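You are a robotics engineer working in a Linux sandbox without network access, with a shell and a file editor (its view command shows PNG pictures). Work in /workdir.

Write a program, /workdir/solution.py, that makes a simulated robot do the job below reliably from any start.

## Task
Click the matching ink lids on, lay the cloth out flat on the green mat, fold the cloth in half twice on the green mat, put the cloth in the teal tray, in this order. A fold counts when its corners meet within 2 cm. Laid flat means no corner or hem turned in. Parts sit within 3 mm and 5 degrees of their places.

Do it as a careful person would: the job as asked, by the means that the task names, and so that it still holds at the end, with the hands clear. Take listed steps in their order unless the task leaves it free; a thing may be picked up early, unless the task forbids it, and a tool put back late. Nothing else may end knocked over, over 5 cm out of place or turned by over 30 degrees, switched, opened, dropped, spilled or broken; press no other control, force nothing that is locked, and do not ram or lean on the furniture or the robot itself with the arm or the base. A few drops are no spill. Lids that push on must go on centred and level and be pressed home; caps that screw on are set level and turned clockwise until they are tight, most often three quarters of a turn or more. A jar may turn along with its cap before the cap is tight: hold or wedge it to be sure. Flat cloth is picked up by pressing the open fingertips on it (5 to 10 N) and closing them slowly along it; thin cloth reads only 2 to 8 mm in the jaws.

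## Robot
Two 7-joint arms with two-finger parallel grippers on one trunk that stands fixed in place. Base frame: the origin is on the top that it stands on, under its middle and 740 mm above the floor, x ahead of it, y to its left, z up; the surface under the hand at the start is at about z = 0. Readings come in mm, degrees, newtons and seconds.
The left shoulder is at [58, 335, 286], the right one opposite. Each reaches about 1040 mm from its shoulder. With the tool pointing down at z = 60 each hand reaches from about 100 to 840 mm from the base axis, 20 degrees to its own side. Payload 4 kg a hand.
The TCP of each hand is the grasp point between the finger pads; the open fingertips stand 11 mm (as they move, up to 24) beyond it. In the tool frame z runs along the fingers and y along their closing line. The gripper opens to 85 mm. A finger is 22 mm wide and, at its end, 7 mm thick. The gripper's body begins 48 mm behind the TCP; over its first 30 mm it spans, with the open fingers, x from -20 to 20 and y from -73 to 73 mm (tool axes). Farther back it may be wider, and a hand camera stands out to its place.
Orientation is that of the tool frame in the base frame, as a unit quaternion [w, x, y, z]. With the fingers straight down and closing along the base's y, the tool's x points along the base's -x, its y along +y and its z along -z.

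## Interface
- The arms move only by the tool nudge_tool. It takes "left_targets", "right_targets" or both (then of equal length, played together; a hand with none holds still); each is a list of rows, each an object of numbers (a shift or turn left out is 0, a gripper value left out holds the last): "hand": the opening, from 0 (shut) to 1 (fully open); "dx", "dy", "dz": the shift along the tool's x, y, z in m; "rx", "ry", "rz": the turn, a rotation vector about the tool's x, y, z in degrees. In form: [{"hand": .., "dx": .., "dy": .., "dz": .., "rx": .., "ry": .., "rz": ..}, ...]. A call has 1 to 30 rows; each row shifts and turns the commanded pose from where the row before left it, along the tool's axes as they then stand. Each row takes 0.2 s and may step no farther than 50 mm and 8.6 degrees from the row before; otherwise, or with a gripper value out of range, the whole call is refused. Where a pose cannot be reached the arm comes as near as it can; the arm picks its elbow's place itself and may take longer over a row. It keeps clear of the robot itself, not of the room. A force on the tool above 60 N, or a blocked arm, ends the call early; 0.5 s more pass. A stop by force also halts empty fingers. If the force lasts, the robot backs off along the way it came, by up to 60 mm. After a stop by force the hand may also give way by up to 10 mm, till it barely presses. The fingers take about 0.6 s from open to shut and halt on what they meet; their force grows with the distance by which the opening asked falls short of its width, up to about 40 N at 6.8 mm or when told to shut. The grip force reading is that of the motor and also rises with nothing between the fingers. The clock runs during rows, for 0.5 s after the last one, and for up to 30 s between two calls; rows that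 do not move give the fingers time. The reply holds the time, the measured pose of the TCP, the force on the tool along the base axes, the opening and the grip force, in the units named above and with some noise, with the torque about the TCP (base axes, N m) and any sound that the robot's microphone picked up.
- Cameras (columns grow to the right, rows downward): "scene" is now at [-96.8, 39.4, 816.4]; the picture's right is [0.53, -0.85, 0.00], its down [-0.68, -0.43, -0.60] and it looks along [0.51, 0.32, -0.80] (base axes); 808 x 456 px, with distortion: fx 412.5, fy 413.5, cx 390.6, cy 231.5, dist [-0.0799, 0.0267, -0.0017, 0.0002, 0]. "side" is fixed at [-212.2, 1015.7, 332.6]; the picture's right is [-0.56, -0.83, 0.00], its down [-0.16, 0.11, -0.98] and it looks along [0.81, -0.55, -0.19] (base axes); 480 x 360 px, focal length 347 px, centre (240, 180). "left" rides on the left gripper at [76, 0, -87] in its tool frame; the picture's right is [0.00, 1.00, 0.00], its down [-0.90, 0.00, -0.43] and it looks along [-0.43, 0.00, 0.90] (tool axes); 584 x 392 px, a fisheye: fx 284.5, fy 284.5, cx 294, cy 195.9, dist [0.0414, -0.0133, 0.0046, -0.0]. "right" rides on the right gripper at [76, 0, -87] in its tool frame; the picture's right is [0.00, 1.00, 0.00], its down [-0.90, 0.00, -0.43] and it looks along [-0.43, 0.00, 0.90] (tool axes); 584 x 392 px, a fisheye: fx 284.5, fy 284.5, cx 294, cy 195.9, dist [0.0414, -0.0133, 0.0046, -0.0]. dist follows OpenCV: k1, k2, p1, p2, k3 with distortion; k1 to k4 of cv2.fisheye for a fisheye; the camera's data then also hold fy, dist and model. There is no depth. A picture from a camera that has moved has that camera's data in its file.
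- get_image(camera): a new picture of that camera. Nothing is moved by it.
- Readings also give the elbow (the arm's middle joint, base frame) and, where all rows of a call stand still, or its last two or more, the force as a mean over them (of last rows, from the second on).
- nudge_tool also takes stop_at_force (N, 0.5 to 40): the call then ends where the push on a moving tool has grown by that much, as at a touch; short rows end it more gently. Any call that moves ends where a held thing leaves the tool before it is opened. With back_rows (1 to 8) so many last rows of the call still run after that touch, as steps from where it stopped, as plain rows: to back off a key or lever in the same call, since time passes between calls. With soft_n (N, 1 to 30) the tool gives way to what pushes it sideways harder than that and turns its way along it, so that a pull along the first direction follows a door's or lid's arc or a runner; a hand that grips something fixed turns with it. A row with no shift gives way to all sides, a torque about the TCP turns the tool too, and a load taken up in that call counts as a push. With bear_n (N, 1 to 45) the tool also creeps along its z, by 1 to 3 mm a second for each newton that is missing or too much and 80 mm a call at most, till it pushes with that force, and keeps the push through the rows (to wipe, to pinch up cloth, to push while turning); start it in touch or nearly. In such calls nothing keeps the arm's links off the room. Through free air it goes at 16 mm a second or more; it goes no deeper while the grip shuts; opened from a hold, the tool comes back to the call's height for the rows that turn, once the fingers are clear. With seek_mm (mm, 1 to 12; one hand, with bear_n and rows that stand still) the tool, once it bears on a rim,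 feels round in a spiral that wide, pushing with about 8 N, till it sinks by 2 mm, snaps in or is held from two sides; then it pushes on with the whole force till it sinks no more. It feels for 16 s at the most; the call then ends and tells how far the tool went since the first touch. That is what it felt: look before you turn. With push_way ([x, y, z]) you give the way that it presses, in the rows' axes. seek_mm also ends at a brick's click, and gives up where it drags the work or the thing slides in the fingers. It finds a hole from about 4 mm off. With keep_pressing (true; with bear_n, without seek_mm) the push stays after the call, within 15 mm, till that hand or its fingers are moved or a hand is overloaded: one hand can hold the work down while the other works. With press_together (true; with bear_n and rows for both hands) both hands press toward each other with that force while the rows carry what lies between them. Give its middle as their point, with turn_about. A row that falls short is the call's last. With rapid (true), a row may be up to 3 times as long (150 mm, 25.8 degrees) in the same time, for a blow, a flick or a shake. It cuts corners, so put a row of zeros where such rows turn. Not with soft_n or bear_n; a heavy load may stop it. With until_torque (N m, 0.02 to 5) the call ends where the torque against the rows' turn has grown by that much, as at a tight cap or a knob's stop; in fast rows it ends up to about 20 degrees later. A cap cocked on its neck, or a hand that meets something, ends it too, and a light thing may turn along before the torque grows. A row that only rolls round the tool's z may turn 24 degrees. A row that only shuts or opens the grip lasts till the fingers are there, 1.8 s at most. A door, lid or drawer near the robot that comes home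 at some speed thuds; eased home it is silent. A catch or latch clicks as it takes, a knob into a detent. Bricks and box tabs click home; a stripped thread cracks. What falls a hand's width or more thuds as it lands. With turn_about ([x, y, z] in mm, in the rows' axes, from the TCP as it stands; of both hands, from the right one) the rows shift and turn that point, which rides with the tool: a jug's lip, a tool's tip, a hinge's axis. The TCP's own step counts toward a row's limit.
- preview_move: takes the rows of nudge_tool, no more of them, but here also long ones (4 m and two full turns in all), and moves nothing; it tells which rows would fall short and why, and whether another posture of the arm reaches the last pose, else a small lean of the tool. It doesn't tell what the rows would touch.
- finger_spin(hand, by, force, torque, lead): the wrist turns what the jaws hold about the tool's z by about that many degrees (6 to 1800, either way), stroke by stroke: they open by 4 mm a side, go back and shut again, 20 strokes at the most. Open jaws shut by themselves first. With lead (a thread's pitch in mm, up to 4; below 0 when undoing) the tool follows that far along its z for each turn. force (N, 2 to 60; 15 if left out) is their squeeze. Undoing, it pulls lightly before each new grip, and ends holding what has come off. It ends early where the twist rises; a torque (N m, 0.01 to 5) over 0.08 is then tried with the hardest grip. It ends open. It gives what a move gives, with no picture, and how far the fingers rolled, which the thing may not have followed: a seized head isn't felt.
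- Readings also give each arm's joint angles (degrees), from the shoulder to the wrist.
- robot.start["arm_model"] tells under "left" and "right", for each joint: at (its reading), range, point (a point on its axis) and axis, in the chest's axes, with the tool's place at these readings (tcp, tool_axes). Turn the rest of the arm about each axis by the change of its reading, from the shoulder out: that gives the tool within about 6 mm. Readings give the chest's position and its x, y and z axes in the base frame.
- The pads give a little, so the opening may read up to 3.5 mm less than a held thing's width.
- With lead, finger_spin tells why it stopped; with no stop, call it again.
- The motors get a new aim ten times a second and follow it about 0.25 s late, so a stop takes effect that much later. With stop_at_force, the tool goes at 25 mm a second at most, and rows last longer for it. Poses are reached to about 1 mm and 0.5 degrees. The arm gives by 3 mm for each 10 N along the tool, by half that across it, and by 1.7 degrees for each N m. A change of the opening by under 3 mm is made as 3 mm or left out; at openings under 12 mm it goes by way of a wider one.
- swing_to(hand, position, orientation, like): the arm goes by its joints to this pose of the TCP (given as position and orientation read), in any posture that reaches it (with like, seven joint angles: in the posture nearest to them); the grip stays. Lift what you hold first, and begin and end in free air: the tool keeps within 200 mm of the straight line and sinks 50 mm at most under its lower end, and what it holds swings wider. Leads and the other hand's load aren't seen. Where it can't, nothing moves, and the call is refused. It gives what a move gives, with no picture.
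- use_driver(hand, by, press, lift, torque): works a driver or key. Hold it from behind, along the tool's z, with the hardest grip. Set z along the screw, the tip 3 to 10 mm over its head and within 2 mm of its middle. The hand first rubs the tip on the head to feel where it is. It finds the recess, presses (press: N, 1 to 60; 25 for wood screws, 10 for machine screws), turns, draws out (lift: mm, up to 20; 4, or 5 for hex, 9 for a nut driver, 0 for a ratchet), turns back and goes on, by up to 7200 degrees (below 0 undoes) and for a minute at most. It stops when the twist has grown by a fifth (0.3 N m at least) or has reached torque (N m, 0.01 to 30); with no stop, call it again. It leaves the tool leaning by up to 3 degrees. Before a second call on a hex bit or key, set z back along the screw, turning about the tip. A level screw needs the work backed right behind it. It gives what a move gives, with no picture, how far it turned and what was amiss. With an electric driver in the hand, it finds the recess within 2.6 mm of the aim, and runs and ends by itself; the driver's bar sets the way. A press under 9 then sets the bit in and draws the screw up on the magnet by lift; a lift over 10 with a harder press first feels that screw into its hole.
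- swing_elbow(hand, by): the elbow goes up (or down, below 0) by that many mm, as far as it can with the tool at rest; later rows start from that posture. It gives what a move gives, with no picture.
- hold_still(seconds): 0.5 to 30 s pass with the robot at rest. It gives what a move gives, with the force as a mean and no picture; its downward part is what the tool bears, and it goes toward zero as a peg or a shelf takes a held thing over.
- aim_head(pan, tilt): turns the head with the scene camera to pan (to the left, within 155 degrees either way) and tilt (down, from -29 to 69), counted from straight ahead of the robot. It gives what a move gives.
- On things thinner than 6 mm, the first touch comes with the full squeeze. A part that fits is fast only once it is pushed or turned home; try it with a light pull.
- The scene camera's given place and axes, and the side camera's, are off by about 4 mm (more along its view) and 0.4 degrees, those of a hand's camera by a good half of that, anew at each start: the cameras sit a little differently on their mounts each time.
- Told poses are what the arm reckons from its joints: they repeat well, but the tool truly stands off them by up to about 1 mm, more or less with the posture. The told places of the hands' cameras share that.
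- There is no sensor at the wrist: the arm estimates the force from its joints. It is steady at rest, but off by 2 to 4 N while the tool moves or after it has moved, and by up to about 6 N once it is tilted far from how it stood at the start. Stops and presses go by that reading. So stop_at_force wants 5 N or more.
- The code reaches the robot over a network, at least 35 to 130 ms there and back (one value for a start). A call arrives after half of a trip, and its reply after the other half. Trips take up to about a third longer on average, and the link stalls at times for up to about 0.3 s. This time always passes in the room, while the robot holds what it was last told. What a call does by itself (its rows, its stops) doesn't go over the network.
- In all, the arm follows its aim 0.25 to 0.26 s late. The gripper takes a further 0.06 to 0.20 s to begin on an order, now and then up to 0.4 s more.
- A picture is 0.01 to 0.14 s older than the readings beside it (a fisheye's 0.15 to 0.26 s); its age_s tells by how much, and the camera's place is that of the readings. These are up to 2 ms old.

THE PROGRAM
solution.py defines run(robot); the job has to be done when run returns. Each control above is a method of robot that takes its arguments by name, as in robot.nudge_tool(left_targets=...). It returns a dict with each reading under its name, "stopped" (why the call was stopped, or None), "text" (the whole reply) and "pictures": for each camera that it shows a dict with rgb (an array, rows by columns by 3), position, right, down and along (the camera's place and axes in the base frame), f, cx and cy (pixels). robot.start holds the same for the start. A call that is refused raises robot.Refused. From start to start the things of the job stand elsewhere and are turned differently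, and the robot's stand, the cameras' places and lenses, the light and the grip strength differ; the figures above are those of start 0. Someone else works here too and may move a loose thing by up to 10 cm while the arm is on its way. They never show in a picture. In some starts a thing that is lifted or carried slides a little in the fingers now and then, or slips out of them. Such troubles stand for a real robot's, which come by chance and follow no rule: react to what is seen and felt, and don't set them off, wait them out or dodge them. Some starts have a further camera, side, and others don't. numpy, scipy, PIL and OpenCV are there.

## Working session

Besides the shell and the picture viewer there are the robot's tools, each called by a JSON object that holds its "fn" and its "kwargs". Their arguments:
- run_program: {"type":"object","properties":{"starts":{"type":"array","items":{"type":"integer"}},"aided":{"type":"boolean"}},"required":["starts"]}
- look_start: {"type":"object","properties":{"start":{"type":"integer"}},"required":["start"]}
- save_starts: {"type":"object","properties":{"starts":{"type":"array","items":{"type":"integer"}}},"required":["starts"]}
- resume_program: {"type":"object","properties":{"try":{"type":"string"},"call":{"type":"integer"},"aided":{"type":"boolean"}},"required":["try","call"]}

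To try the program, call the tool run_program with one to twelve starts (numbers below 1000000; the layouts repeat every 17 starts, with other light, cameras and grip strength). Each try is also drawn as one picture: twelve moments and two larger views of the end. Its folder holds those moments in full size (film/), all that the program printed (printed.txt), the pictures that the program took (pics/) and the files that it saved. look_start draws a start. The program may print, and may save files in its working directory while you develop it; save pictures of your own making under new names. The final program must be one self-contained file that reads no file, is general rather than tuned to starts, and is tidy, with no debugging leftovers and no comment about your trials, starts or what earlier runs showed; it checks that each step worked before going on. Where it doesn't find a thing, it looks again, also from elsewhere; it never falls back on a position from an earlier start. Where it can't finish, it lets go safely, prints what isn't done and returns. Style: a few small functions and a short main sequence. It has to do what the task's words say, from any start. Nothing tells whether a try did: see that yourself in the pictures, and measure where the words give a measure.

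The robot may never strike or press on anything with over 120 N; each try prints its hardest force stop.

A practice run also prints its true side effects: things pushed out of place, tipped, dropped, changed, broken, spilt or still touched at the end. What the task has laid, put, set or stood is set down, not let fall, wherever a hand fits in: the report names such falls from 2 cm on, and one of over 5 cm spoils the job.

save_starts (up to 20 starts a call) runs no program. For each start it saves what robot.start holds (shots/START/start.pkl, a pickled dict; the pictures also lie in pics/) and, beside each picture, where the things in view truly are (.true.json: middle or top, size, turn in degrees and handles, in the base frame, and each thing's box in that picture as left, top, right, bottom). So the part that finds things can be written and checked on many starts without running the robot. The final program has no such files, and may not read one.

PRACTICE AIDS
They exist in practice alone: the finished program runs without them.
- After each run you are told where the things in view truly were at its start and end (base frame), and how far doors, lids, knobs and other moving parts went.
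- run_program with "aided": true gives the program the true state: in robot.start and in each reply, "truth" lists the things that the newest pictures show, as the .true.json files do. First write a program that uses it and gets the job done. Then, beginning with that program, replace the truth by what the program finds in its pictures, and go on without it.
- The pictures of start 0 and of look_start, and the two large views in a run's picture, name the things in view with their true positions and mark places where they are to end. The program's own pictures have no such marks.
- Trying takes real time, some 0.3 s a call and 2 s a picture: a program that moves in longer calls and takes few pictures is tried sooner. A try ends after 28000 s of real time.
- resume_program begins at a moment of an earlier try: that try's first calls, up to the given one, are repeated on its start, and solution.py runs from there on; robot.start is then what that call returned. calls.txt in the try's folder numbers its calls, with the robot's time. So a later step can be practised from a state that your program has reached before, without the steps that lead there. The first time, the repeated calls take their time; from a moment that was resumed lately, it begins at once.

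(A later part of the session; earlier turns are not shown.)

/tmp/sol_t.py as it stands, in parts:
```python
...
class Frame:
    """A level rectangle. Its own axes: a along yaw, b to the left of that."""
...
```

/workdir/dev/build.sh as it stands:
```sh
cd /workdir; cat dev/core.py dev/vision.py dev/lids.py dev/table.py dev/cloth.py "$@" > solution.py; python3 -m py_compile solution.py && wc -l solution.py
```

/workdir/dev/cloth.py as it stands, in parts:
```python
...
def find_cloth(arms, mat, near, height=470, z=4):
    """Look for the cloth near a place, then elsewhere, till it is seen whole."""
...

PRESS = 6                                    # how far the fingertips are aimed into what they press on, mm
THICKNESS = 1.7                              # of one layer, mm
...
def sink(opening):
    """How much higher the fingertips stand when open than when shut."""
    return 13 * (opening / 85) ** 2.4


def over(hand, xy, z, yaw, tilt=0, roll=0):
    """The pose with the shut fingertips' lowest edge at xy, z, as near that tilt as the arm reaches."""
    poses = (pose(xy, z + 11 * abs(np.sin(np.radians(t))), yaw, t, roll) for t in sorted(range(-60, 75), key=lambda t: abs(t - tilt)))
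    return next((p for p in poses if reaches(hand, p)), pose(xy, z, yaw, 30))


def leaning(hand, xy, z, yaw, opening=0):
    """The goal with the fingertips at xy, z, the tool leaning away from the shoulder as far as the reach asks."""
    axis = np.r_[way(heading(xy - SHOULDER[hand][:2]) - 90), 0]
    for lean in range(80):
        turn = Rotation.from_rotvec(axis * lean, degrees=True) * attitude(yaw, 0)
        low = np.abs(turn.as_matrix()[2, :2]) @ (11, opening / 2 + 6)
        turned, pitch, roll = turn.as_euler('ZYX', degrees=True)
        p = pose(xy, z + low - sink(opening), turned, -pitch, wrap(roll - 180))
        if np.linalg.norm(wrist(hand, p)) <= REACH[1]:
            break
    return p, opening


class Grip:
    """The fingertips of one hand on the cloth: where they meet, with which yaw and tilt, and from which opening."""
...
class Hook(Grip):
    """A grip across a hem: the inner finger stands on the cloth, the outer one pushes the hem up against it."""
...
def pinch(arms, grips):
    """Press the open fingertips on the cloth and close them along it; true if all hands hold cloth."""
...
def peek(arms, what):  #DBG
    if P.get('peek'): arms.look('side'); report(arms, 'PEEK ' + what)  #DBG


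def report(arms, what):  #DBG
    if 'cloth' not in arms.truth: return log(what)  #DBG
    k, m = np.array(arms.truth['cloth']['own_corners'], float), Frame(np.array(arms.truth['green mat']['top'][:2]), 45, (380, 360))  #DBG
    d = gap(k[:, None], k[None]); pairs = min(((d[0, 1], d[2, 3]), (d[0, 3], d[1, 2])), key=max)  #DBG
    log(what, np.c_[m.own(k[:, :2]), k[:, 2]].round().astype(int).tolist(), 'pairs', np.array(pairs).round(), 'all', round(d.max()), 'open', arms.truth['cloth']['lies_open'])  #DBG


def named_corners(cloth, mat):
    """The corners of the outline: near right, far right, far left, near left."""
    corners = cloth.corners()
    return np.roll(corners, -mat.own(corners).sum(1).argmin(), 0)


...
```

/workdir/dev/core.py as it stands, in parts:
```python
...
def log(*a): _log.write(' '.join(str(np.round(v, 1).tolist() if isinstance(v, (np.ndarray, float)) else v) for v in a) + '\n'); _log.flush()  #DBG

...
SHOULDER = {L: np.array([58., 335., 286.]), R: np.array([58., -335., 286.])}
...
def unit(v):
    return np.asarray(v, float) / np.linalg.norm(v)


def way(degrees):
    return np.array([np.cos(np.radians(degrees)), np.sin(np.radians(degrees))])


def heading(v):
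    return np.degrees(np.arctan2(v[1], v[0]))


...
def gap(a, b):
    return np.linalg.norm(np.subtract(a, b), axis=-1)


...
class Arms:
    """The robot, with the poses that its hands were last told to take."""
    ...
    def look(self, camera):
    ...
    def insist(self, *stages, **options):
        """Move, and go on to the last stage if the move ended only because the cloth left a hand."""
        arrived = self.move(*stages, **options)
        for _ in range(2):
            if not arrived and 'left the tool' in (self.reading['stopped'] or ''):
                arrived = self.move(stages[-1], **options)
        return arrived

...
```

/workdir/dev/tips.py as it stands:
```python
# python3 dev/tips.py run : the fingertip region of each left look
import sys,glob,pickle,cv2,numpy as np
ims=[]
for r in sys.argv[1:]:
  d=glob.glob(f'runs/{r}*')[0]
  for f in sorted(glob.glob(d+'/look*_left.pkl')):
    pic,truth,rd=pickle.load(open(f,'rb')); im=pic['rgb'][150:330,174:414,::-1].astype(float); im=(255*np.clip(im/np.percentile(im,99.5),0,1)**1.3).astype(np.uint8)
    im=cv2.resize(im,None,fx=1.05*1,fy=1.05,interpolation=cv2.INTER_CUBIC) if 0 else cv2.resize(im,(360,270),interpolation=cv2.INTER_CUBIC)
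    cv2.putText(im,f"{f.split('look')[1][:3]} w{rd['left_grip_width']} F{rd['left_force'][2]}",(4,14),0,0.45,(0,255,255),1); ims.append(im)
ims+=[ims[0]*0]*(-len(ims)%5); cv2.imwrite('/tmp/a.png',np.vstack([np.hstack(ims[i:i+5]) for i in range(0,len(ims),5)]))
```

{"fn": "resume_program", "kwargs": {"try": "057_start8", "call": 43, "aided": true}}

```text
start 8: the program ran to its end; ended at 160 s after 50 calls; force stops 0; side effects: none; picture: runs/060_start8/film.png
truly, at the start (base frame, mm): ink pad block middle [417.0, 302.0, 13.0], turned -133.0 degrees; red ink pad lid middle [298.0, 323.0, 8.0], turned 101.0 degrees; green ink pad lid middle [417.0, 412.0, 8.0], turned 107.0 degrees; blue ink pad lid middle [339.0, 392.0, 8.0], turned -154.0 degrees; cloth middle [592.0, 162.0, 18.0], its own corners [[632.0, 98.0, 1.0], [537.0, 74.0, 1.0], [471.0, 209.0, 1.0], [685.0, 295.0, 20.0]], 32% lying open; green mat top [677.0, 500.0, 2.0], turned -135.0 degrees; cloth tray top [893.0, 745.0, 4.0], turned -135.0 degrees
truly, at the end (base frame, mm): ink pad block middle [417.0, 302.0, 13.0], turned -133.0 degrees; red ink pad lid middle [298.0, 323.0, 8.0], turned 101.0 degrees; green ink pad lid middle [417.0, 412.0, 8.0], turned 107.0 degrees; blue ink pad lid middle [339.0, 392.0, 8.0], turned -154.0 degrees; cloth middle [657.0, 488.0, 6.0], its own corners [[860.0, 470.0, 3.0], [712.0, 328.0, 3.0], [450.0, 487.0, 3.0], [639.0, 691.0, 4.0]], 90% lying open; green mat top [677.0, 500.0, 2.0], turned -135.0 degrees; cloth tray top [893.0, 745.0, 4.0], turned -135.0 degrees; teal tray middle [893.0, 745.0, 13.0], turned -135.0 degrees
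```

```bash
cd /workdir; sed -i 's/\[110:350,134:454,::-1\]/[150:330,174:414,::-1]/' dev/tips.py; python3 dev/tips.py 060; grep "PEEK\|STAGE" runs/060*/log.txt
```

```text
STAGE [[109, -154, 3], [-159, -153, 7], [-165, 159, 3], [109, 163, 3]] pairs [268.0, 274.0] all 416 open 1.0
PEEK [[107, -151, 3], [-159, -153, 7], [-165, 159, 3], [109, 163, 3]] pairs [266.0, 274.0] all 414 open 1.0
PEEK [[107, -151, 3], [-159, -153, 7], [-165, 159, 3], [109, 163, 3]] pairs [266.0, 274.0] all 414 open 1.0
PEEK [[108, -151, 3], [-159, -153, 7], [-163, 159, 3], [109, 161, 3]] pairs [267.0, 272.0] all 413 open 1.0
PEEK [[108, -151, 3], [-159, -153, 7], [-163, 159, 3], [109, 161, 3]] pairs [267.0, 272.0] all 413 open 1.0
PEEK [[108, -151, 3], [-164, -139, 6], [-86, 162, 38], [109, 161, 3]] pairs [273.0, 198.0] all 405 open 0.9
PEEK [[108, -151, 3], [-163, -141, 7], [-88, 136, 36], [109, 161, 3]] pairs [272.0, 202.0] all 407 open 0.9
PEEK [[108, -151, 3], [-78, -141, 24], [-170, 151, 3], [108, 162, 4]] pairs [187.0, 279.0] all 410 open 0.9
PEEK [[108, -151, 3], [-86, -146, 15], [-170, 151, 3], [108, 162, 4]] pairs [195.0, 278.0] all 410 open 0.9
```

View /tmp/a.png

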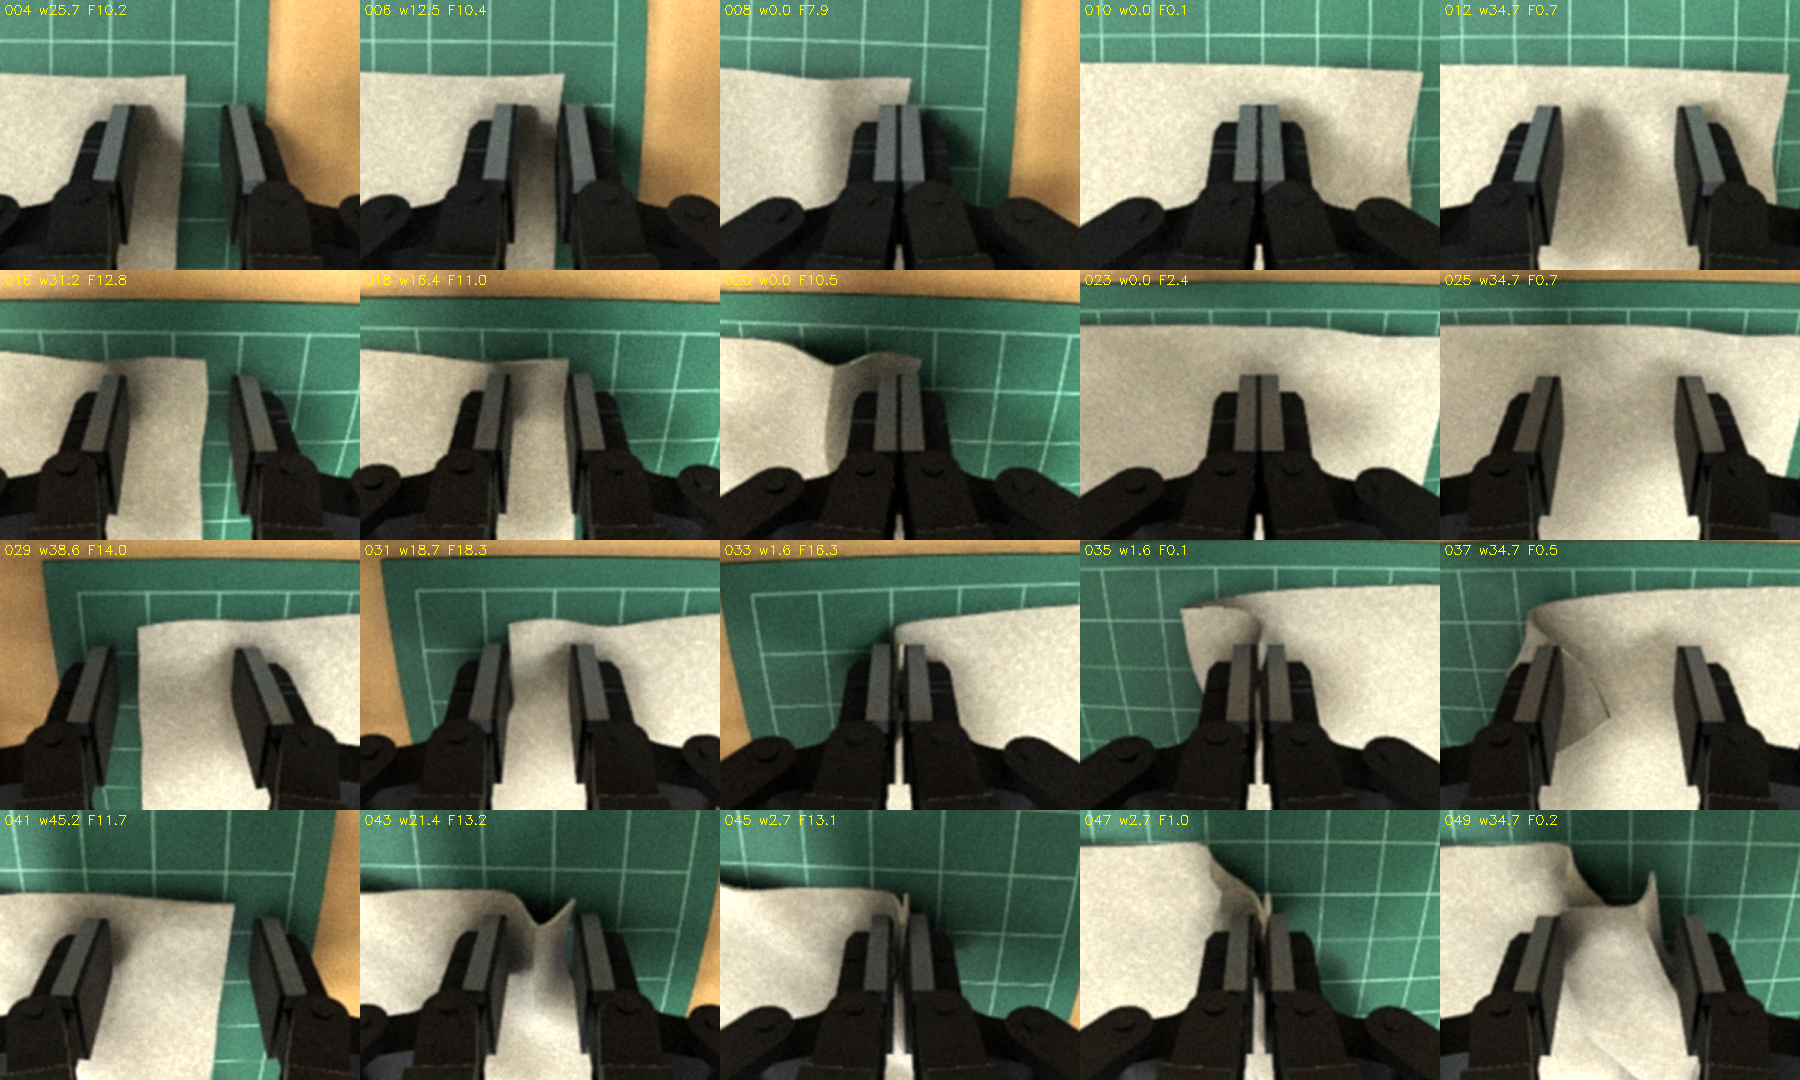

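```bash
cd /workdir; python3 dev/seq.py 225 047 048 | cut -c1-160; ls -la dev/x*.py | awk '{print $8,$9}' | tr '\n' ' '; ls -d runs/04[4-9]* runs/05[0-6]*
```

```text
STAGE FLAT [[126, -170, 3], [-145, -166, 3], [-151, 148, 3], [124, 146, 4]]
NOTE [[0.0, -1.7, 2.1], [-2.0, 0.5, 8.1]]
GRIP [(0.3, (33.0)), (2.3, (0.0))] [[2.8, -2.7, 1.8], [-1.9, 5.6, 5.4]]
PEEK hang [[-171, -133, 40], [-206, -103, 283], [-206, 115, 298], [-141, 167, 89]] w 2.3
[9] t=11 ['stopped in row 11 (right hand): the held thing left the tool; the commanded pose is now the measured one']

PEEK lower [[-123, -122, 4], [-158, -44, 3], [-33, 115, 124], [-57, 170, 3]] w 2.3
PEEK end [[-122, -122, 4], [-158, -44, 3], [-168, 115, 6], [-57, 170, 3]] w 2.3
PEEK open [[-122, -122, 4], [-158, -44, 3], [-169, 134, 5], [-57, 170, 3]] w 52.1
STAGE STRIP [[-122, -122, 4], [-158, -44, 3], [-171, 123, 4], [-57, 170, 3]]
NOTE corners [[-117.6, -116.7], [-14.7, -105.0], [-2.0, 175.0], [-167.4, 124.1]]
NOTE [[-0.2, -2.3, 2.6], [-1.6, 1.7, 6.7]]
GRIP [(1.7, (37.0)), (27.1, (0.0))] [[0.9, 1.2, 1.6], [-35.6, 22.1, 12.5]]
PEEK hang [[-98, 103, 3], [-134, 155, 3], [-161, 120, 271], [-17, 184, 228]] w 2.3
PEEK lower [[-98, 103, 3], [-132, 155, 3], [-150, -52, 100], [-18, 23, 55]] w 2.3
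PEEK end [[-98, 103, 4], [-132, 155, 3], [-158, 54, 13], [-43, 88, 11]] w 2.3
PEEK open [[-98, 103, 3], [-134, 155, 3], [-161, 68, 3], [-46, 103, 17]] w 52.5
STAGE PACKET [[-98, 103, 3], [-134, 155, 3], [-161, 67, 3], [-47, 102, 17]]
PEEK packet [[-98, 103, 3], [-134, 155, 3], [-161, 67, 3], [-47, 102, 17]] w 85.1
STAGE FLAT [[126, -170, 3], [-145, -166, 3], [-151, 148, 3], [124, 146, 4]]
GRIP [(2.3, (38.0)), (4.0, (5.0))]
NOTE [-6.0, 5.4, 23.9] [-3.0, 1.4, 14.7]
PEEK hang [[129, -12, 35], [-144, -8, 37], [-146, -7, 33], [127, 8, 51]] w 3.6
PEEK down [[-26, 125, 3], [-41, -140, 3], [-47, -144, 3], [-59, 130, 3]] w 2.6
STAGE STRIP [[-25, 124, 3], [-47, -142, 3], [-53, -145, 3], [-59, 131, 3]]
NOTE corners [[-184.4, -145.3], [-43.3, -135.8], [-24.2, 127.3], [-181.2, 131.5]]
NOTE [[-0.9, -2.6, 5.2], [-1.4, -0.2, 11.7]]
GRIP [(4.3, (26.0)), (2.3, (0.0))] [[5.8, -3.4, 7.4], [4.2, -2.5, 9.7]]
PEEK hang [[-65, -115, 16], [-49, -111, 261], [-84, -177, 241], [-109, -124, 3]] w 2.3
PEEK lower [[-71, -119, 4], [-40, 63, 98], [-66, 6, 82], [-108, -125, 3]] w 2.3
PEEK end [[-66, -120, 3], [-45, -46, 12], [-108, -30, 6], [-108, -125, 3]] w 2.3
PEEK open [[-65, -120, 4], [-54, -52, 6], [-111, -33, 7], [-108, -125, 3]] w 52.1
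STAGE PACKET [[-66, -121, 3], [-54, -47, 5], [-111, -32, 9], [-108, -125, 3]]
PEEK packet [[-66, -121, 3], [-54, -47, 5], [-111, -32, 9], [-108, -125, 3]] w 84.8
13:55 dev/x0.py 13:55 dev/x1.py 15:59 dev/x10.py 16:23 dev/x11.py 14:09 dev/x2.py 14:16 dev/x3.py 14:43 dev/x4.py 14:53 dev/x5.py 15:12 dev/x6.py 15:47 dev/x7.py 15:31 dev/x8.py 15:37 dev/x9.py runs/044_start5
runs/045_start5
runs/046_start5
runs/047_start5
runs/048_start5
runs/049_start5
runs/050_start5
runs/051_start5
runs/052_start5
runs/053_start5
runs/054_start5
runs/055_start5
runs/056_start5
```

View /tmp/a.png

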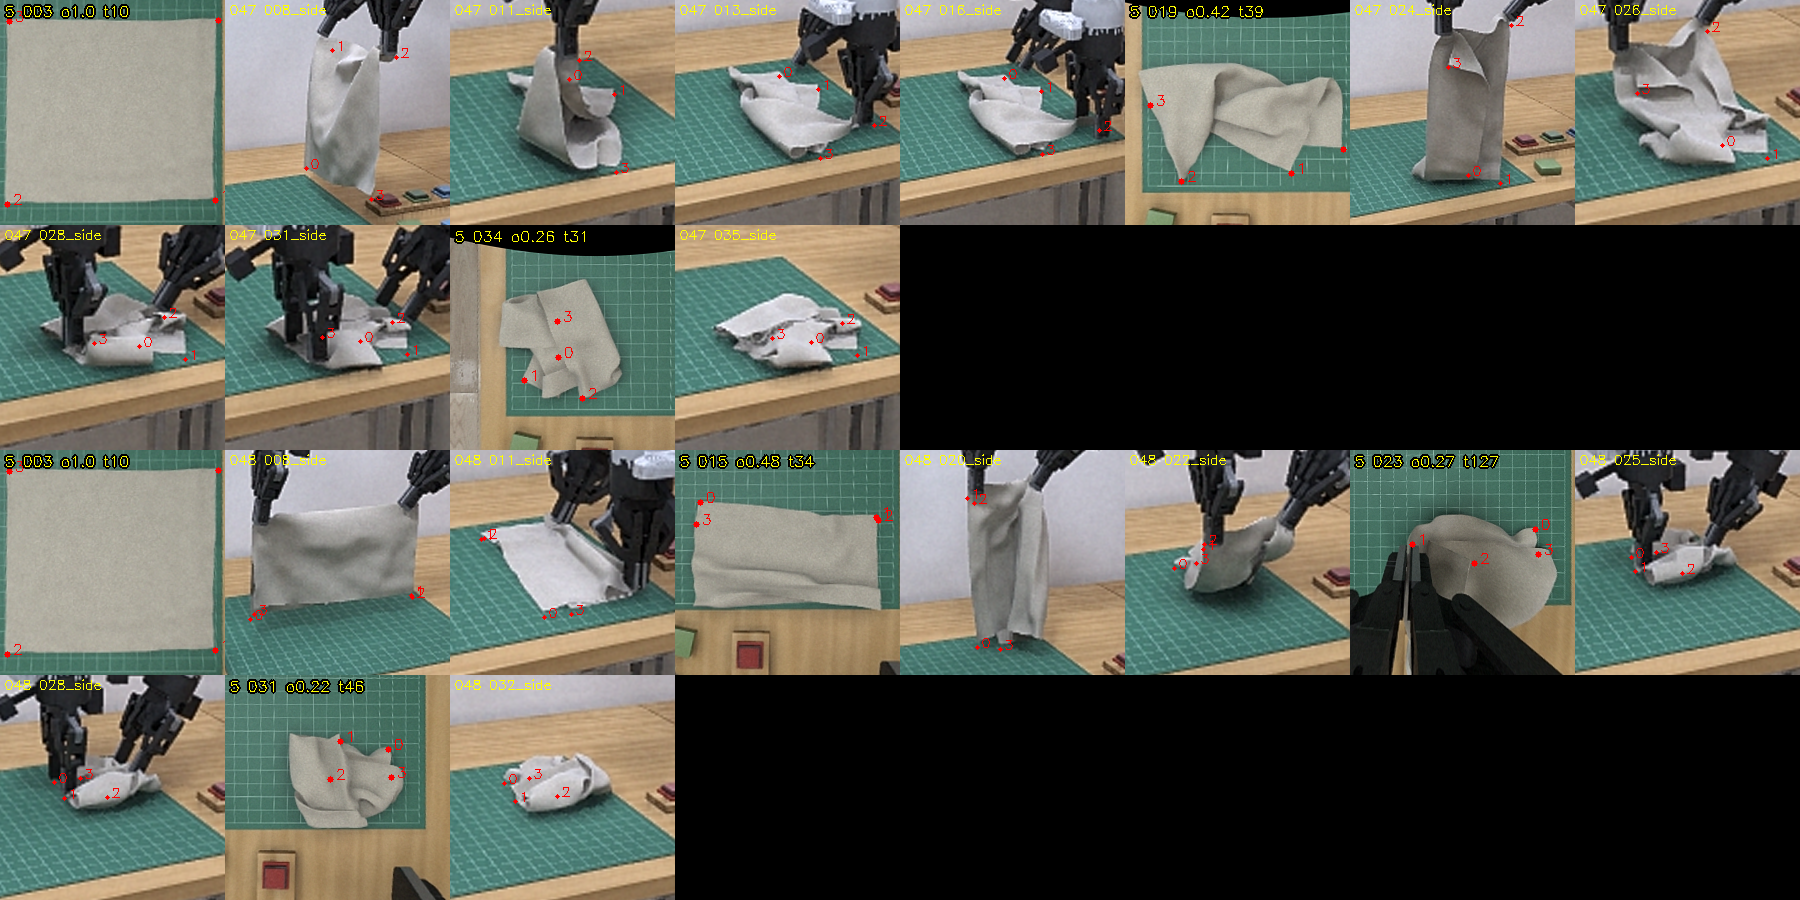

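```bash
cd /workdir; python3 dev/seq.py 225 052 053 054 055 056 | cut -c1-160; sed -n 1,80p dev/x8.py
```

```text
NOTE [886.0, 741.0] 45.0 [207.9, 227.7] {'name': 'cloth tray', 'top': [885.0, 737.0, 4.0], 'size': [204.0, 224.0], 'yaw': -135.0}
STAGE PACKET [[-134, 140, 12], [-144, 129, 19], [-151, 139, 3], [-130, 137, 14]]
NOTE corners [[-144.7, -11.7], [-7.9, -10.6], [-5.8, 146.4], [-147.9, 137.9]] [143.2, 163.3]
NOTE [[-3.5, 1.5, 13.4]]
GRIP [(4.0, (0.0))] [[-6.5, -2.6, 13.8]]
PEEK hooked [[-129, 133, 18], [-125, 108, 29], [-142, 117, 3], [-118, 135, 28]] w 4.0
PEEK hang [[-83, 139, 192], [-91, 110, 191], [-134, 66, 141], [-29, 84, 149]] w 3.6
PEEK over [[338, 83, 155], [337, 64, 173], [321, 7, 124], [397, 28, 156]] w 3.6
NOTE [853.8, 717.9, 37.6, -47.7, 10.1, 31.8] [0.7, 3.9, -1.5]
PEEK down [[284, 93, 5], [281, 83, 18], [282, 25, 5], [284, 100, 23]] w 3.6
PEEK open [[284, 94, 5], [281, 86, 17], [279, 28, 5], [285, 104, 24]] w 45.5
STAGE TRAY [[284, 94, 5], [281, 86, 17], [279, 28, 5], [285, 104, 24]]
PEEK tray [[284, 94, 5], [281, 86, 17], [279, 28, 5], [285, 104, 24]] w 85.1
NOTE [884.0, 740.0] 45.0 [207.9, 226.3] {'name': 'cloth tray', 'top': [885.0, 737.0, 4.0], 'size': [204.0, 224.0], 'yaw': -135.0}
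STAGE PACKET [[-134, 140, 12], [-144, 129, 19], [-151, 139, 3], [-130, 137, 14]]
NOTE corners [[-145.8, -12.7], [-7.9, -12.7], [-4.7, 145.3], [-146.8, 138.9]] [144.2, 164.4]
NOTE [[-0.6, 2.8, 9.9]]
GRIP [(6.3, 35)] [[3.8, -3.5, 7.5]]
PEEK hooked [[-136, 139, 13], [-146, 130, 18], [-152, 139, 3], [-132, 129, 15]] w 6.3
PEEK hang [[-92, 62, 54], [-92, 65, 51], [-64, 49, 18], [-90, 81, 78]] w 2.6
PEEK over [[309, 57, 59], [310, 57, 55], [337, 36, 24], [310, 73, 82]] w 2.6
NOTE [895.2, 709.1, 38.9, 50.7, 36.8, -16.3] [-1.2, 3.8, 1.5]
PEEK down [[294, 54, 10], [302, 42, 10], [313, 35, 5], [307, 92, 5]] w 2.6
PEEK open [[296, 59, 5], [301, 42, 9], [313, 35, 5], [310, 95, 11]] w 45.2
STAGE TRAY [[296, 59, 5], [301, 44, 10], [313, 35, 5], [310, 97, 10]]
PEEK tray [[296, 59, 5], [301, 44, 10], [313, 35, 5], [310, 97, 10]] w 84.8
STAGE PACKET [[-134, 140, 12], [-144, 129, 19], [-151, 139, 3], [-130, 137, 14]]
NOTE corners [[-146.8, -11.7], [-8.9, -9.5], [-7.9, 146.4], [-147.9, 137.9]] [143.2, 163.3]
NOTE [[-3.9, 1.5, 14.8]]
GRIP [(8.2, (0.0))] [[-6.7, -2.9, 15.9]]
PEEK hooked [[-114, 139, 23], [-124, 121, 8], [-127, 127, 3], [-111, 132, 27]] w 8.2
PEEK hang [[-82, 139, 191], [-89, 123, 178], [-154, 144, 3], [-71, 135, 195]] w 4.0
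PEEK over [[344, 97, 184], [346, 78, 174], [315, 119, 5], [345, 95, 193]] w 4.0
NOTE [824.3, 745.8, 39.5, -46.8, 8.1, 28.0] [1.8, 2.2, 1.9]
PEEK down [[280, 99, 26], [273, 78, 13], [303, 131, 5], [279, 93, 33]] w 4.0
STAGE TRAY [[272, 96, 17], [260, 81, 5], [303, 131, 5], [270, 93, 27]]
STAGE PACKET [[-134, 140, 12], [-144, 129, 19], [-151, 139, 3], [-130, 137, 14]]
NOTE corners [[-146.8, -11.7], [-8.9, -9.5], [-7.9, 146.4], [-147.9, 137.9]] [143.2, 163.3]
NOTE [[-4.9, -0.1, 17.0]]
GRIP [(5.0, (0.0))] [[-5.6, 2.3, 12.1]]
PEEK hooked [[-104, 103, 36], [-110, 97, 23], [-109, 96, 10], [-104, 103, 42]] w 5.0
PEEK hang [[-81, 79, 266], [-88, 74, 253], [-88, 74, 240], [-81, 78, 272]] w 5.0
PEEK over [[337, -7, 268], [343, -18, 256], [353, -21, 248], [332, -6, 272]] w 4.3
NOTE [831.3, 733.9, 39.2, 93.6, 13.2, -27.4] [2.4, 2.5, 0.7]
PEEK down [[274, 62, 47], [274, 54, 31], [281, 52, 20], [272, 61, 52]] w 5.0
STAGE TRAY [[257, 80, 13], [255, 69, 16], [260, 67, 5], [259, 82, 14]]
STAGE PACKET [[-134, 140, 12], [-144, 129, 19], [-151, 139, 3], [-130, 137, 14]]
NOTE corners [[-145.8, -12.7], [-7.9, -10.6], [-7.9, 146.4], [-147.9, 137.9]] [144.2, 164.4]
GRIP [(8.2, (45.0))]
PEEK pinched [[-129, 126, 8], [-138, 128, 19], [-144, 139, 3], [-120, 120, 10]] w 8.2
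PEEK rim [[86, 89, 12], [78, 95, 20], [74, 112, 3], [97, 93, 24]] w 2.3
PEEK over [[193, 67, 31], [194, 94, 39], [192, 103, 20], [202, 68, 32]] w 2.3
PEEK down [[276, 61, 18], [272, 82, 24], [267, 98, 5], [284, 65, 13]] w 2.3
STAGE TRAY [[269, 61, 12], [267, 83, 23], [262, 99, 5], [275, 73, 8]]

class Hook:
    """A grip across a hem: the inner finger stands on the cloth, the outer one pushes the hem up against it."""

    def __init__(self, hand, hem, out, yaw, bite=40, below=2, layers=1):
        self.hand, self.out, self.yaw, self.bite, self.below, self.thick = hand, out, yaw, bite, below, 1.7 * layers
        self.spot = hem - bite * out
        self.tilt = over(hand, self.spot + 25 * out, -10, yaw)[4]

    def closing(self, z, opening):
        roll = min(np.degrees(self.thick / (opening + 7)), 6)
        return self.at(self.spot + opening / 2 * self.out, self.below + self.thick / 2 + z, roll, opening, self.tilt)

    def at(self, xy, z, roll=0, opening=0, tilt=None):
        """The goal with the middle of the fingertips at xy, z; roll lowers the outer finger."""
        for tilt in [tilt] if tilt is not None else sorted(range(-60, 80), key=lambda t: abs(t - self.tilt)):
            p = pose(xy, z - sink(opening) + 11 * abs(np.sin(np.radians(tilt))), self.yaw, tilt, roll * np.sign(self.out @ way(self.yaw - 90)))
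            if reaches(self.hand, p):
                break
        return p, opening if opening > 12 else 0


def hook(arms, hooks, press):
    at = lambda z, share=1: {h.hand: h.closing(z, share * (h.bite + 9)) for h in hooks}
    arms.move(at(110), at(50))
    arms.move(at(14), at(-press), step=25)
    log('NOTE', [arms.reading[h.hand + '_force'] for h in hooks])
    arms.move(*(at(-press, share) for share in np.linspace(0.9, 0, 10)))
    log('GRIP', [(arms.opening(h.hand), h.tilt) for h in hooks], [arms.reading[h.hand + '_force'] for h in hooks])


def lay_over(arms, mat, hooks, ends, back, length, inset, top):
    """Hang the cloth, lay its lower half going back, and the held half over that; ends are where the grips end."""
    at = lambda x, z, opening=0: {h.hand: h.at(end + (x - inset) * back + opening / 2 * h.out, z, 0, opening) for h, end in zip(hooks, ends)}
    drop, half = length - inset, length / 2
    arms.move({h.hand: h.at(h.spot, 100) for h in hooks}, at(-25, drop + 35), step=30)
    peek(arms, mat, 'hang')
    arms.insist(at(-10, drop + 8), at(25, drop - 17), at(half + 10, drop - half), step=18)
    peek(arms, mat, 'lower')
    arms.insist(at(half - 25, drop - half - 10), at(inset + 30, top + 35), at(inset, top), step=18)
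    peek(arms, mat, 'end')
    arms.insist(at(inset, top, 20))
    arms.move(*(at(inset, top, w) for w in (28, 36, 44, 52)))
    peek(arms, mat, 'open')
    arms.move(at(inset, 90, 52))


def fold_first(arms, mat, cloth):
    c = named_corners(cloth, mat)
    along = unit(c[1] + c[2] - c[0] - c[3])
    right = way(heading(along) - 90)
    hooks = [Hook(R, c[0] + 13 * along, right, heading(along)), Hook(L, c[3] + 13 * along, -right, heading(along))]
    hook(arms, hooks, 2.5)
    span = gap(hooks[0].spot, hooks[1].spot)
    length = CLOTH[int(gap(c[0], c[1]) > 294)]
    lay_over(arms, mat, hooks, [mat.at(-165 + 13, -span / 2), mat.at(-165 + 13, span / 2)], mat.axes[0], length, 13, 6)


def fold_second(arms, mat, strip):
    c = named_corners(strip, mat)
    left = unit(c[2] + c[3] - c[0] - c[1])
    along = way(heading(left) - 90)
    log('NOTE corners', mat.own(c))
    hooks = [Hook(R, c[3] + 14 * along, left, heading(along), layers=2), Hook(L, c[2] - 14 * along, left, heading(along), layers=2)]
    hook(arms, hooks, 2.5)
    length = CLOTH[int(gap(c[0], c[3]) > 294)]
    lay_over(arms, mat, hooks, [h.spot - 30 * left for h in hooks], -left, length, 40, 12)


def run(robot):
    arms, mat = setup(robot)
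    cloth = find_cloth(arms, mat, mat.middle)
    report(arms, mat, 'FLAT')
    fold_first(arms, mat, cloth)
    strip = find_cloth(arms, mat, mat.at(-90, 0), 400, 6)
    report(arms, mat, 'STRIP')
    fold_second(arms, mat, strip)
    packet = find_cloth(arms, mat, mat.at(-90, 50), 350, 8)
    report(arms, mat, 'PACKET')
    peek(arms, mat, 'packet')
```

View /tmp/a.png

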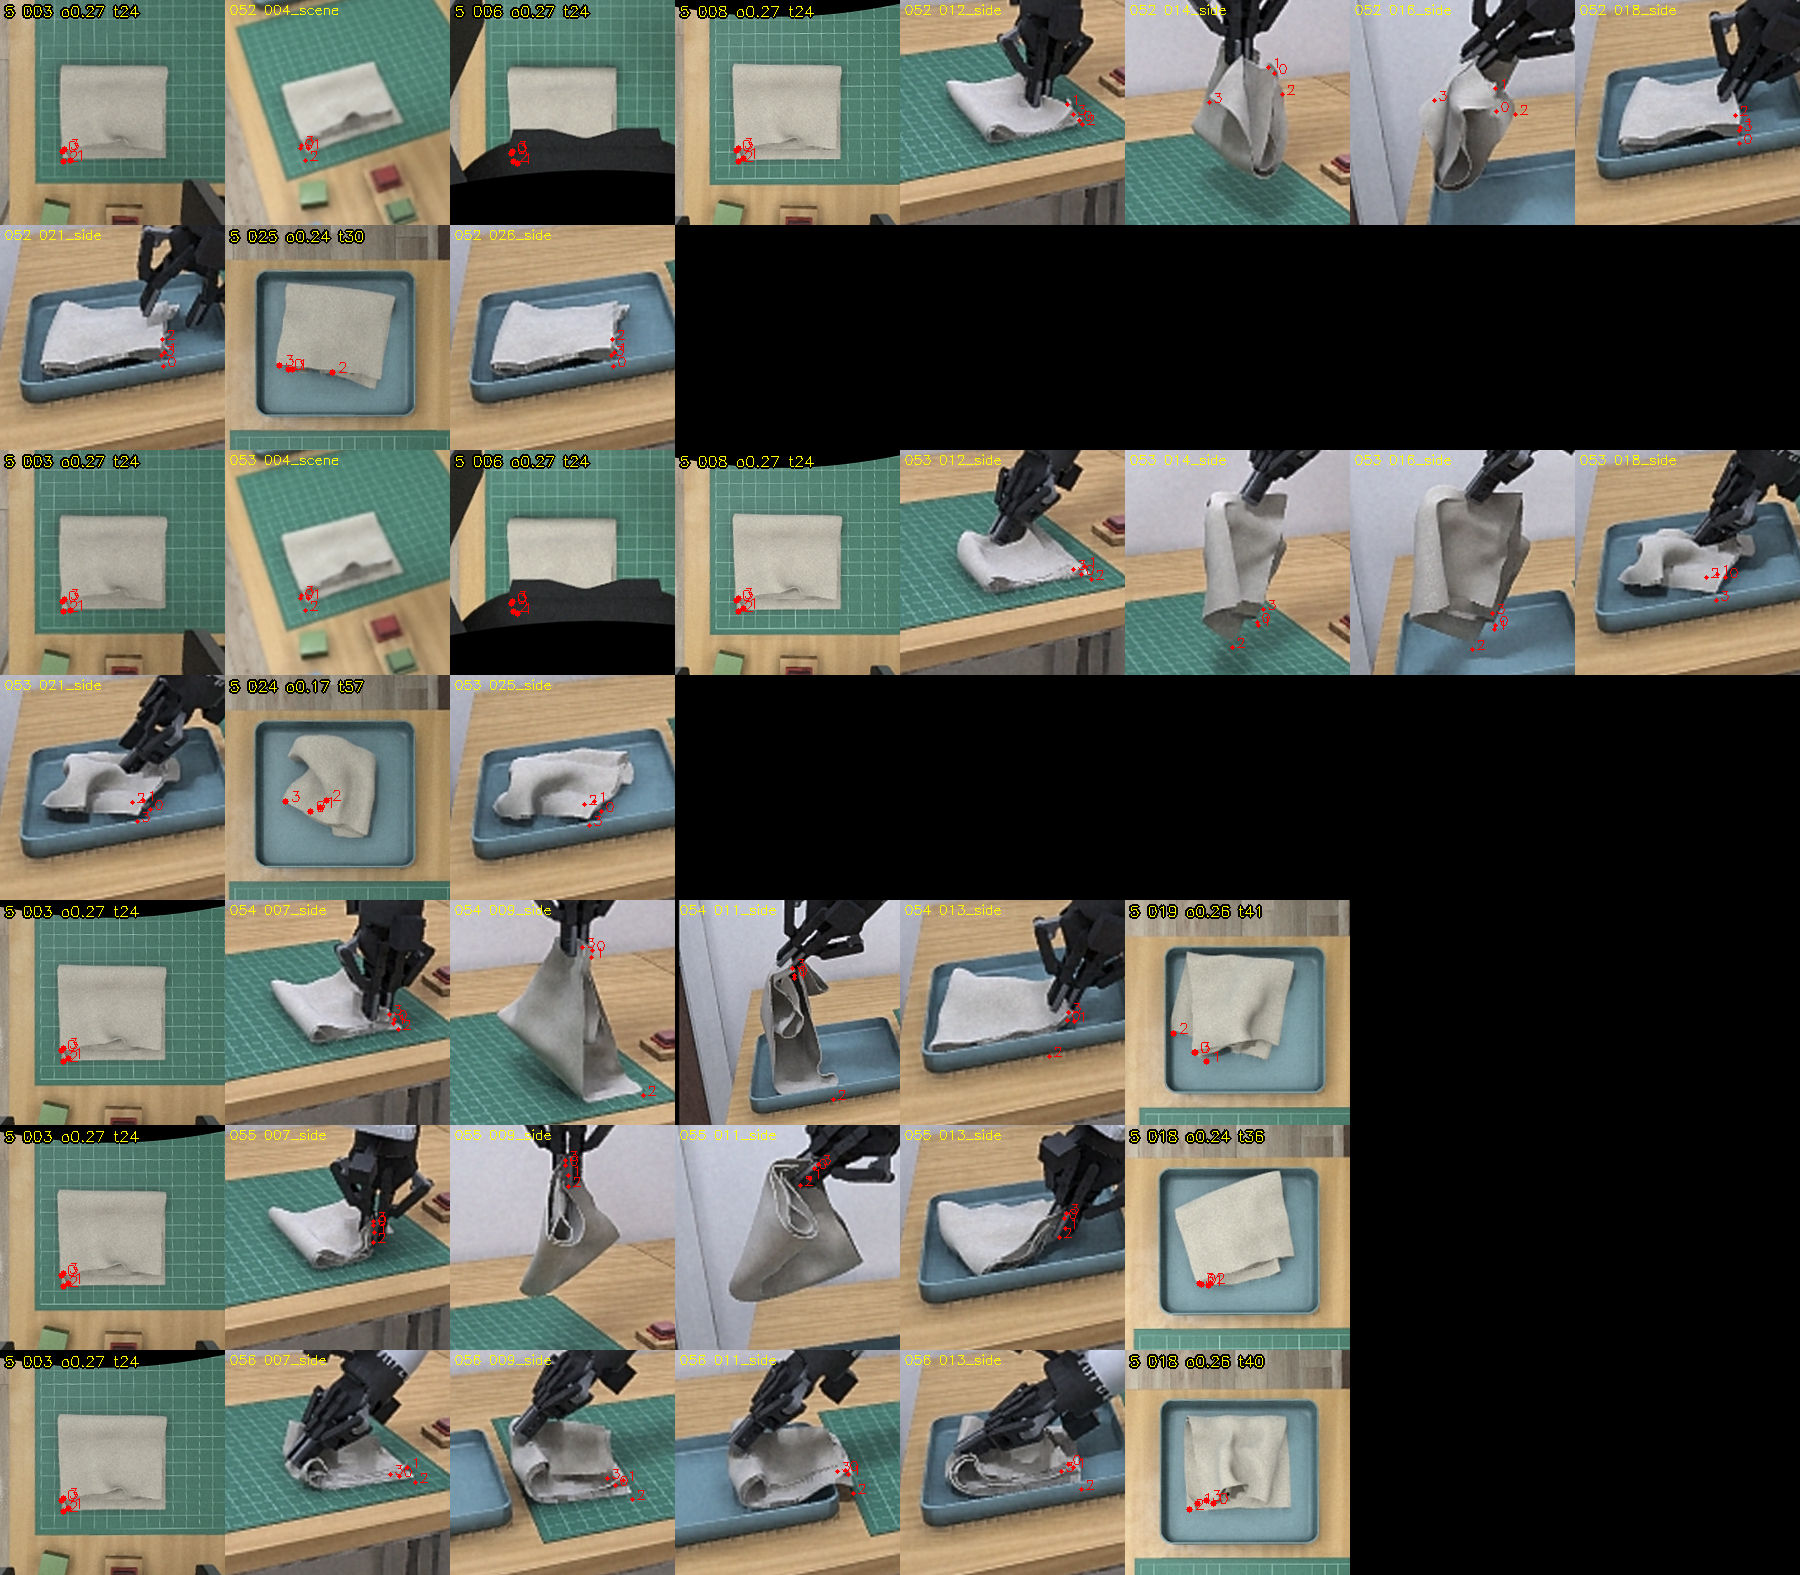

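```bash
cd /workdir; cp dev/cloth.py dev/cloth_057.py; cat > dev/y4.py <<'E'


P = dict(peek=True)
def true_corners(arms):
    return np.array(arms.truth['cloth']['own_corners'], float)[:, :2]

def by_place(mat, k):
    own = mat.own(k)
    return k[[(own @ s).argmax() for s in ((-1, -1), (1, -1), (1, 1), (-1, 1))]]

def fold_first(arms, mat, c):
    near, far = (c[0] + c[3]) / 2, (c[1] + c[2]) / 2
    along = unit(far - near)
    grips = [Grip(R, near + 20 * along, heading(along), 0, 50), Grip(L, far - 14 * along, heading(along), 0, 50)]
    span, drop = gap(grips[0].xy, grips[1].xy), gap(c[0], c[3]) / 2 - 25
    if not pinch(arms, grips): return
    arms.look(L)
    def at(a, z, turn=90, opening=0, least=0):
        goals = {}
        for hand, side in ((R, -1), (L, 1)):
            xy = mat.at(a, 0) + side * span / 2 * way(mat.yaw + turn)
            goals[hand] = leaning(hand, xy, z, mat.yaw + turn, opening, least)
        return goals
    end = -178 + 25
    arms.insist({g.hand: g.at(drop + 35) for g in grips}, step=30)
    arms.insist(at(-30, drop + 35, 30), at(-30, drop + 35, 60), at(end + drop + 22, drop + 25), step=30)
    peek(arms, 'hang')
    arms.insist(at(end + drop + 15, drop + 8), at(end + drop - 25, drop - 10), at(end + 45, 50, least=30), at(end + 10, 16, least=45), at(end, 8, least=45), step=16)
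    peek(arms, 'down')
    arms.insist(at(end, 8, opening=18, least=45))
    arms.insist(at(end - 22, 30, opening=18, least=45), at(end - 22, 120, opening=18, least=30), step=15)

def fold_second(arms, mat, c):
    right = unit(c[0] + c[1] - c[2] - c[3])
    along = way(heading(right) + 90)
    bite = 42
    hooks = [Hook(R, c[0] + 20 * along, right, heading(along), bite, 1.2), Hook(L, c[1] - 16 * along, right, heading(along), bite, 1.2)]
    if not pinch(arms, hooks): return
    arms.look(L)
    length = 275
    drop = length - bite
    at = lambda x, z, opening=0, shift=0: {h.hand: (over(h.hand, h.xy + shift - (x - bite) * right, z - sink(opening), h.yaw, h.tilt), opening) for h in hooks}
    x0 = 70
    arms.insist(at(bite + 20, 80), at(bite + 100, 200), at(x0 + 20, drop + 25), at(x0 - 25, drop + 22), step=30)
    peek(arms, 'hang')
    arms.insist(at(x0 - 20, drop + 8), at(x0 + 25, drop - 12), at(x0 + length / 2 + 20, drop - length / 2 - 5), step=18)
    peek(arms, 'lower'); arms.look(L)
    k = np.array(arms.truth['cloth']['own_corners'], float); free = k[np.argsort(k[:, 2])[:2], :2].mean(0)
    shift = free - c[1]
    log('NOTE shift', mat.axes @ shift)
    arms.insist(at(length / 2 - 25, drop - length / 2 - 12, 0, shift), at(bite + 25, 45, 0, shift), at(bite, 12, 0, shift), step=18)
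    peek(arms, 'end'); arms.look(L)
    arms.insist(at(bite - 8, 12, 20, shift)); arms.insist(at(bite - 22, 12, 48, shift)); arms.look(L)
    arms.insist(at(bite - 22, 60, 48, shift), at(bite - 22, 60, 0, shift)); peek(arms, 'open'); arms.look(L)
    arms.insist(at(28, 35, 0, shift), at(16, 5, 0, shift), at(16, 60, 0, shift), step=10); arms.look(L)

def run(robot):
    global PRESS
    arms = Arms(robot); arms.look('scene')
    mat = Frame(np.array(arms.truth['green mat']['top'][:2]), 45, (380, 360))
    report(arms, 'STAGE')
    fold_first(arms, mat, by_place(mat, true_corners(arms)))
    strip = find_cloth(arms, mat, mat.at(-100, 0), 400, 6)
    report(arms, 'STAGE STRIP')
    fold_second(arms, mat, named_corners(strip, mat))
    packet = find_cloth(arms, mat, mat.at(-100, 0), 330, 8)
    report(arms, 'STAGE PACKET'); arms.look('side')
E
python3 - <<'E'
import re
s=open('/workdir/dev/cloth.py').read()
s=s.replace("def leaning(hand, xy, z, yaw, opening=0):","def leaning(hand, xy, z, yaw, opening=0, least=0, toward=None):")
s=s.replace("""    axis = np.r_[way(heading(xy - SHOULDER[hand][:2]) - 90), 0]
    for lean in range(80):""","""    axis = np.r_[way((45 if least else heading(xy - SHOULDER[hand][:2])) - 90), 0]
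    for lean in range(least, 80):""")
s=s.replace("PRESS = 6 ","PRESS = 8 ")
open('/workdir/dev/cloth.py','w').write(s)
E
bash dev/build.sh dev/y4.py; cat dev/fake.py; cat dev/load.py
```

```text
1125 solution.py
# kinematic dry run: python3 dev/fake.py  (pictures come from a saved run; only catches Python errors and reach problems)
import sys,os,glob,pickle,numpy as np
from scipy.spatial.transform import Rotation as Rot
os.makedirs('/tmp/fake',exist_ok=True); os.chdir('/tmp/fake')
exec(open('/workdir/solution.py').read())
class Fake:
    class Refused(Exception): pass
    def __init__(s,start,pics):
        s.start=pickle.load(open(f'/workdir/shots/{start}/start.pkl','rb')); s.r=dict(s.start); s.pics=pics; s.r['stopped']=None; s.r['text']=''; s.worst=0
    def nudge_tool(s,**k):
        s.r=dict(s.r)
        for h in (L,R):
            rows=k.get(h+'_targets')
            if not rows: continue
            assert len(rows)<=30
            p=np.array(s.r[h+'_position'],float); w,x,y,z=s.r[h+'_orientation']; q=Rot.from_quat([x,y,z,w])
            for r in rows:
                d=np.array([r.get(a,0) for a in('dx','dy','dz')])*1000; rv=np.array([r.get(a,0) for a in('rx','ry','rz')])
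                assert np.linalg.norm(d)<=50 and np.linalg.norm(rv)<=8.6,(d,rv)
                p=p+q.apply(d); q=q*Rot.from_rotvec(rv,degrees=True)
                if 'hand' in r: s.r[h+'_grip_width']=max(r['hand']*85,2.2)
            x,y,z,w=q.as_quat(); s.r[h+'_position']=p.round(2).tolist(); s.r[h+'_orientation']=[w,x,y,z]
            wv=p-q.apply([0,0,310])-SHOULDER[h]; s.r[h+'_elbow']=(SHOULDER[h]+sum(elbow_circle(wv))).tolist()
        s.r['time_s']=round(s.r['time_s']+0.2*len(rows or k.get('left_targets'))+0.5,1)
        return s.r
    def get_image(s,camera):
        if camera!='left': return {'pictures':{camera:s.start['pictures'][camera]}}
        f=s.pics.pop(0) if len(s.pics)>1 else s.pics[0]
        return {'pictures':{camera:pickle.load(open(f,'rb'))[0]}}
d=sys.argv[1]; pics=[f'/workdir/runs/{d}/look{int(n):03d}_left.pkl' for n in sys.argv[2].split(',')]
t=time.process_time(); run(Fake(int(d.split('start')[1])%17,pics)); print(open('log.txt').read()); print('cpu',time.process_time()-t)
import os,glob,json,sys
os.chdir('/tmp')
exec(''.join(open('/workdir/dev/'+f).read() for f in ('core.py','vision.py','lids.py','table.py','cloth.py')))
os.chdir('/workdir')
```

{"fn": "resume_program", "kwargs": {"try": "057_start8", "call": 43, "aided": true}}

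```text
start 8: the program ran to its end; ended at 175 s after 37 calls; force stops 0; side effects: none; picture: runs/061_start8/film.png
truly, at the start (base frame, mm): ink pad block middle [417.0, 302.0, 13.0], turned -133.0 degrees; red ink pad lid middle [298.0, 323.0, 8.0], turned 101.0 degrees; green ink pad lid middle [417.0, 412.0, 8.0], turned 107.0 degrees; blue ink pad lid middle [339.0, 392.0, 8.0], turned -154.0 degrees; cloth middle [592.0, 162.0, 18.0], its own corners [[632.0, 98.0, 1.0], [537.0, 74.0, 1.0], [471.0, 209.0, 1.0], [685.0, 295.0, 20.0]], 32% lying open; green mat top [677.0, 500.0, 2.0], turned -135.0 degrees; cloth tray top [893.0, 745.0, 4.0], turned -135.0 degrees
truly, at the end (base frame, mm): ink pad block middle [417.0, 302.0, 13.0], turned -133.0 degrees; red ink pad lid middle [298.0, 323.0, 8.0], turned 101.0 degrees; green ink pad lid middle [417.0, 412.0, 8.0], turned 107.0 degrees; blue ink pad lid middle [339.0, 392.0, 8.0], turned -154.0 degrees; cloth middle [655.0, 419.0, 9.0], its own corners [[750.0, 446.0, 3.0], [734.0, 442.0, 15.0], [729.0, 461.0, 9.0], [760.0, 430.0, 3.0]], 26% lying open; green mat top [677.0, 500.0, 2.0], turned -135.0 degrees; cloth tray top [893.0, 745.0, 4.0], turned -135.0 degrees
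```

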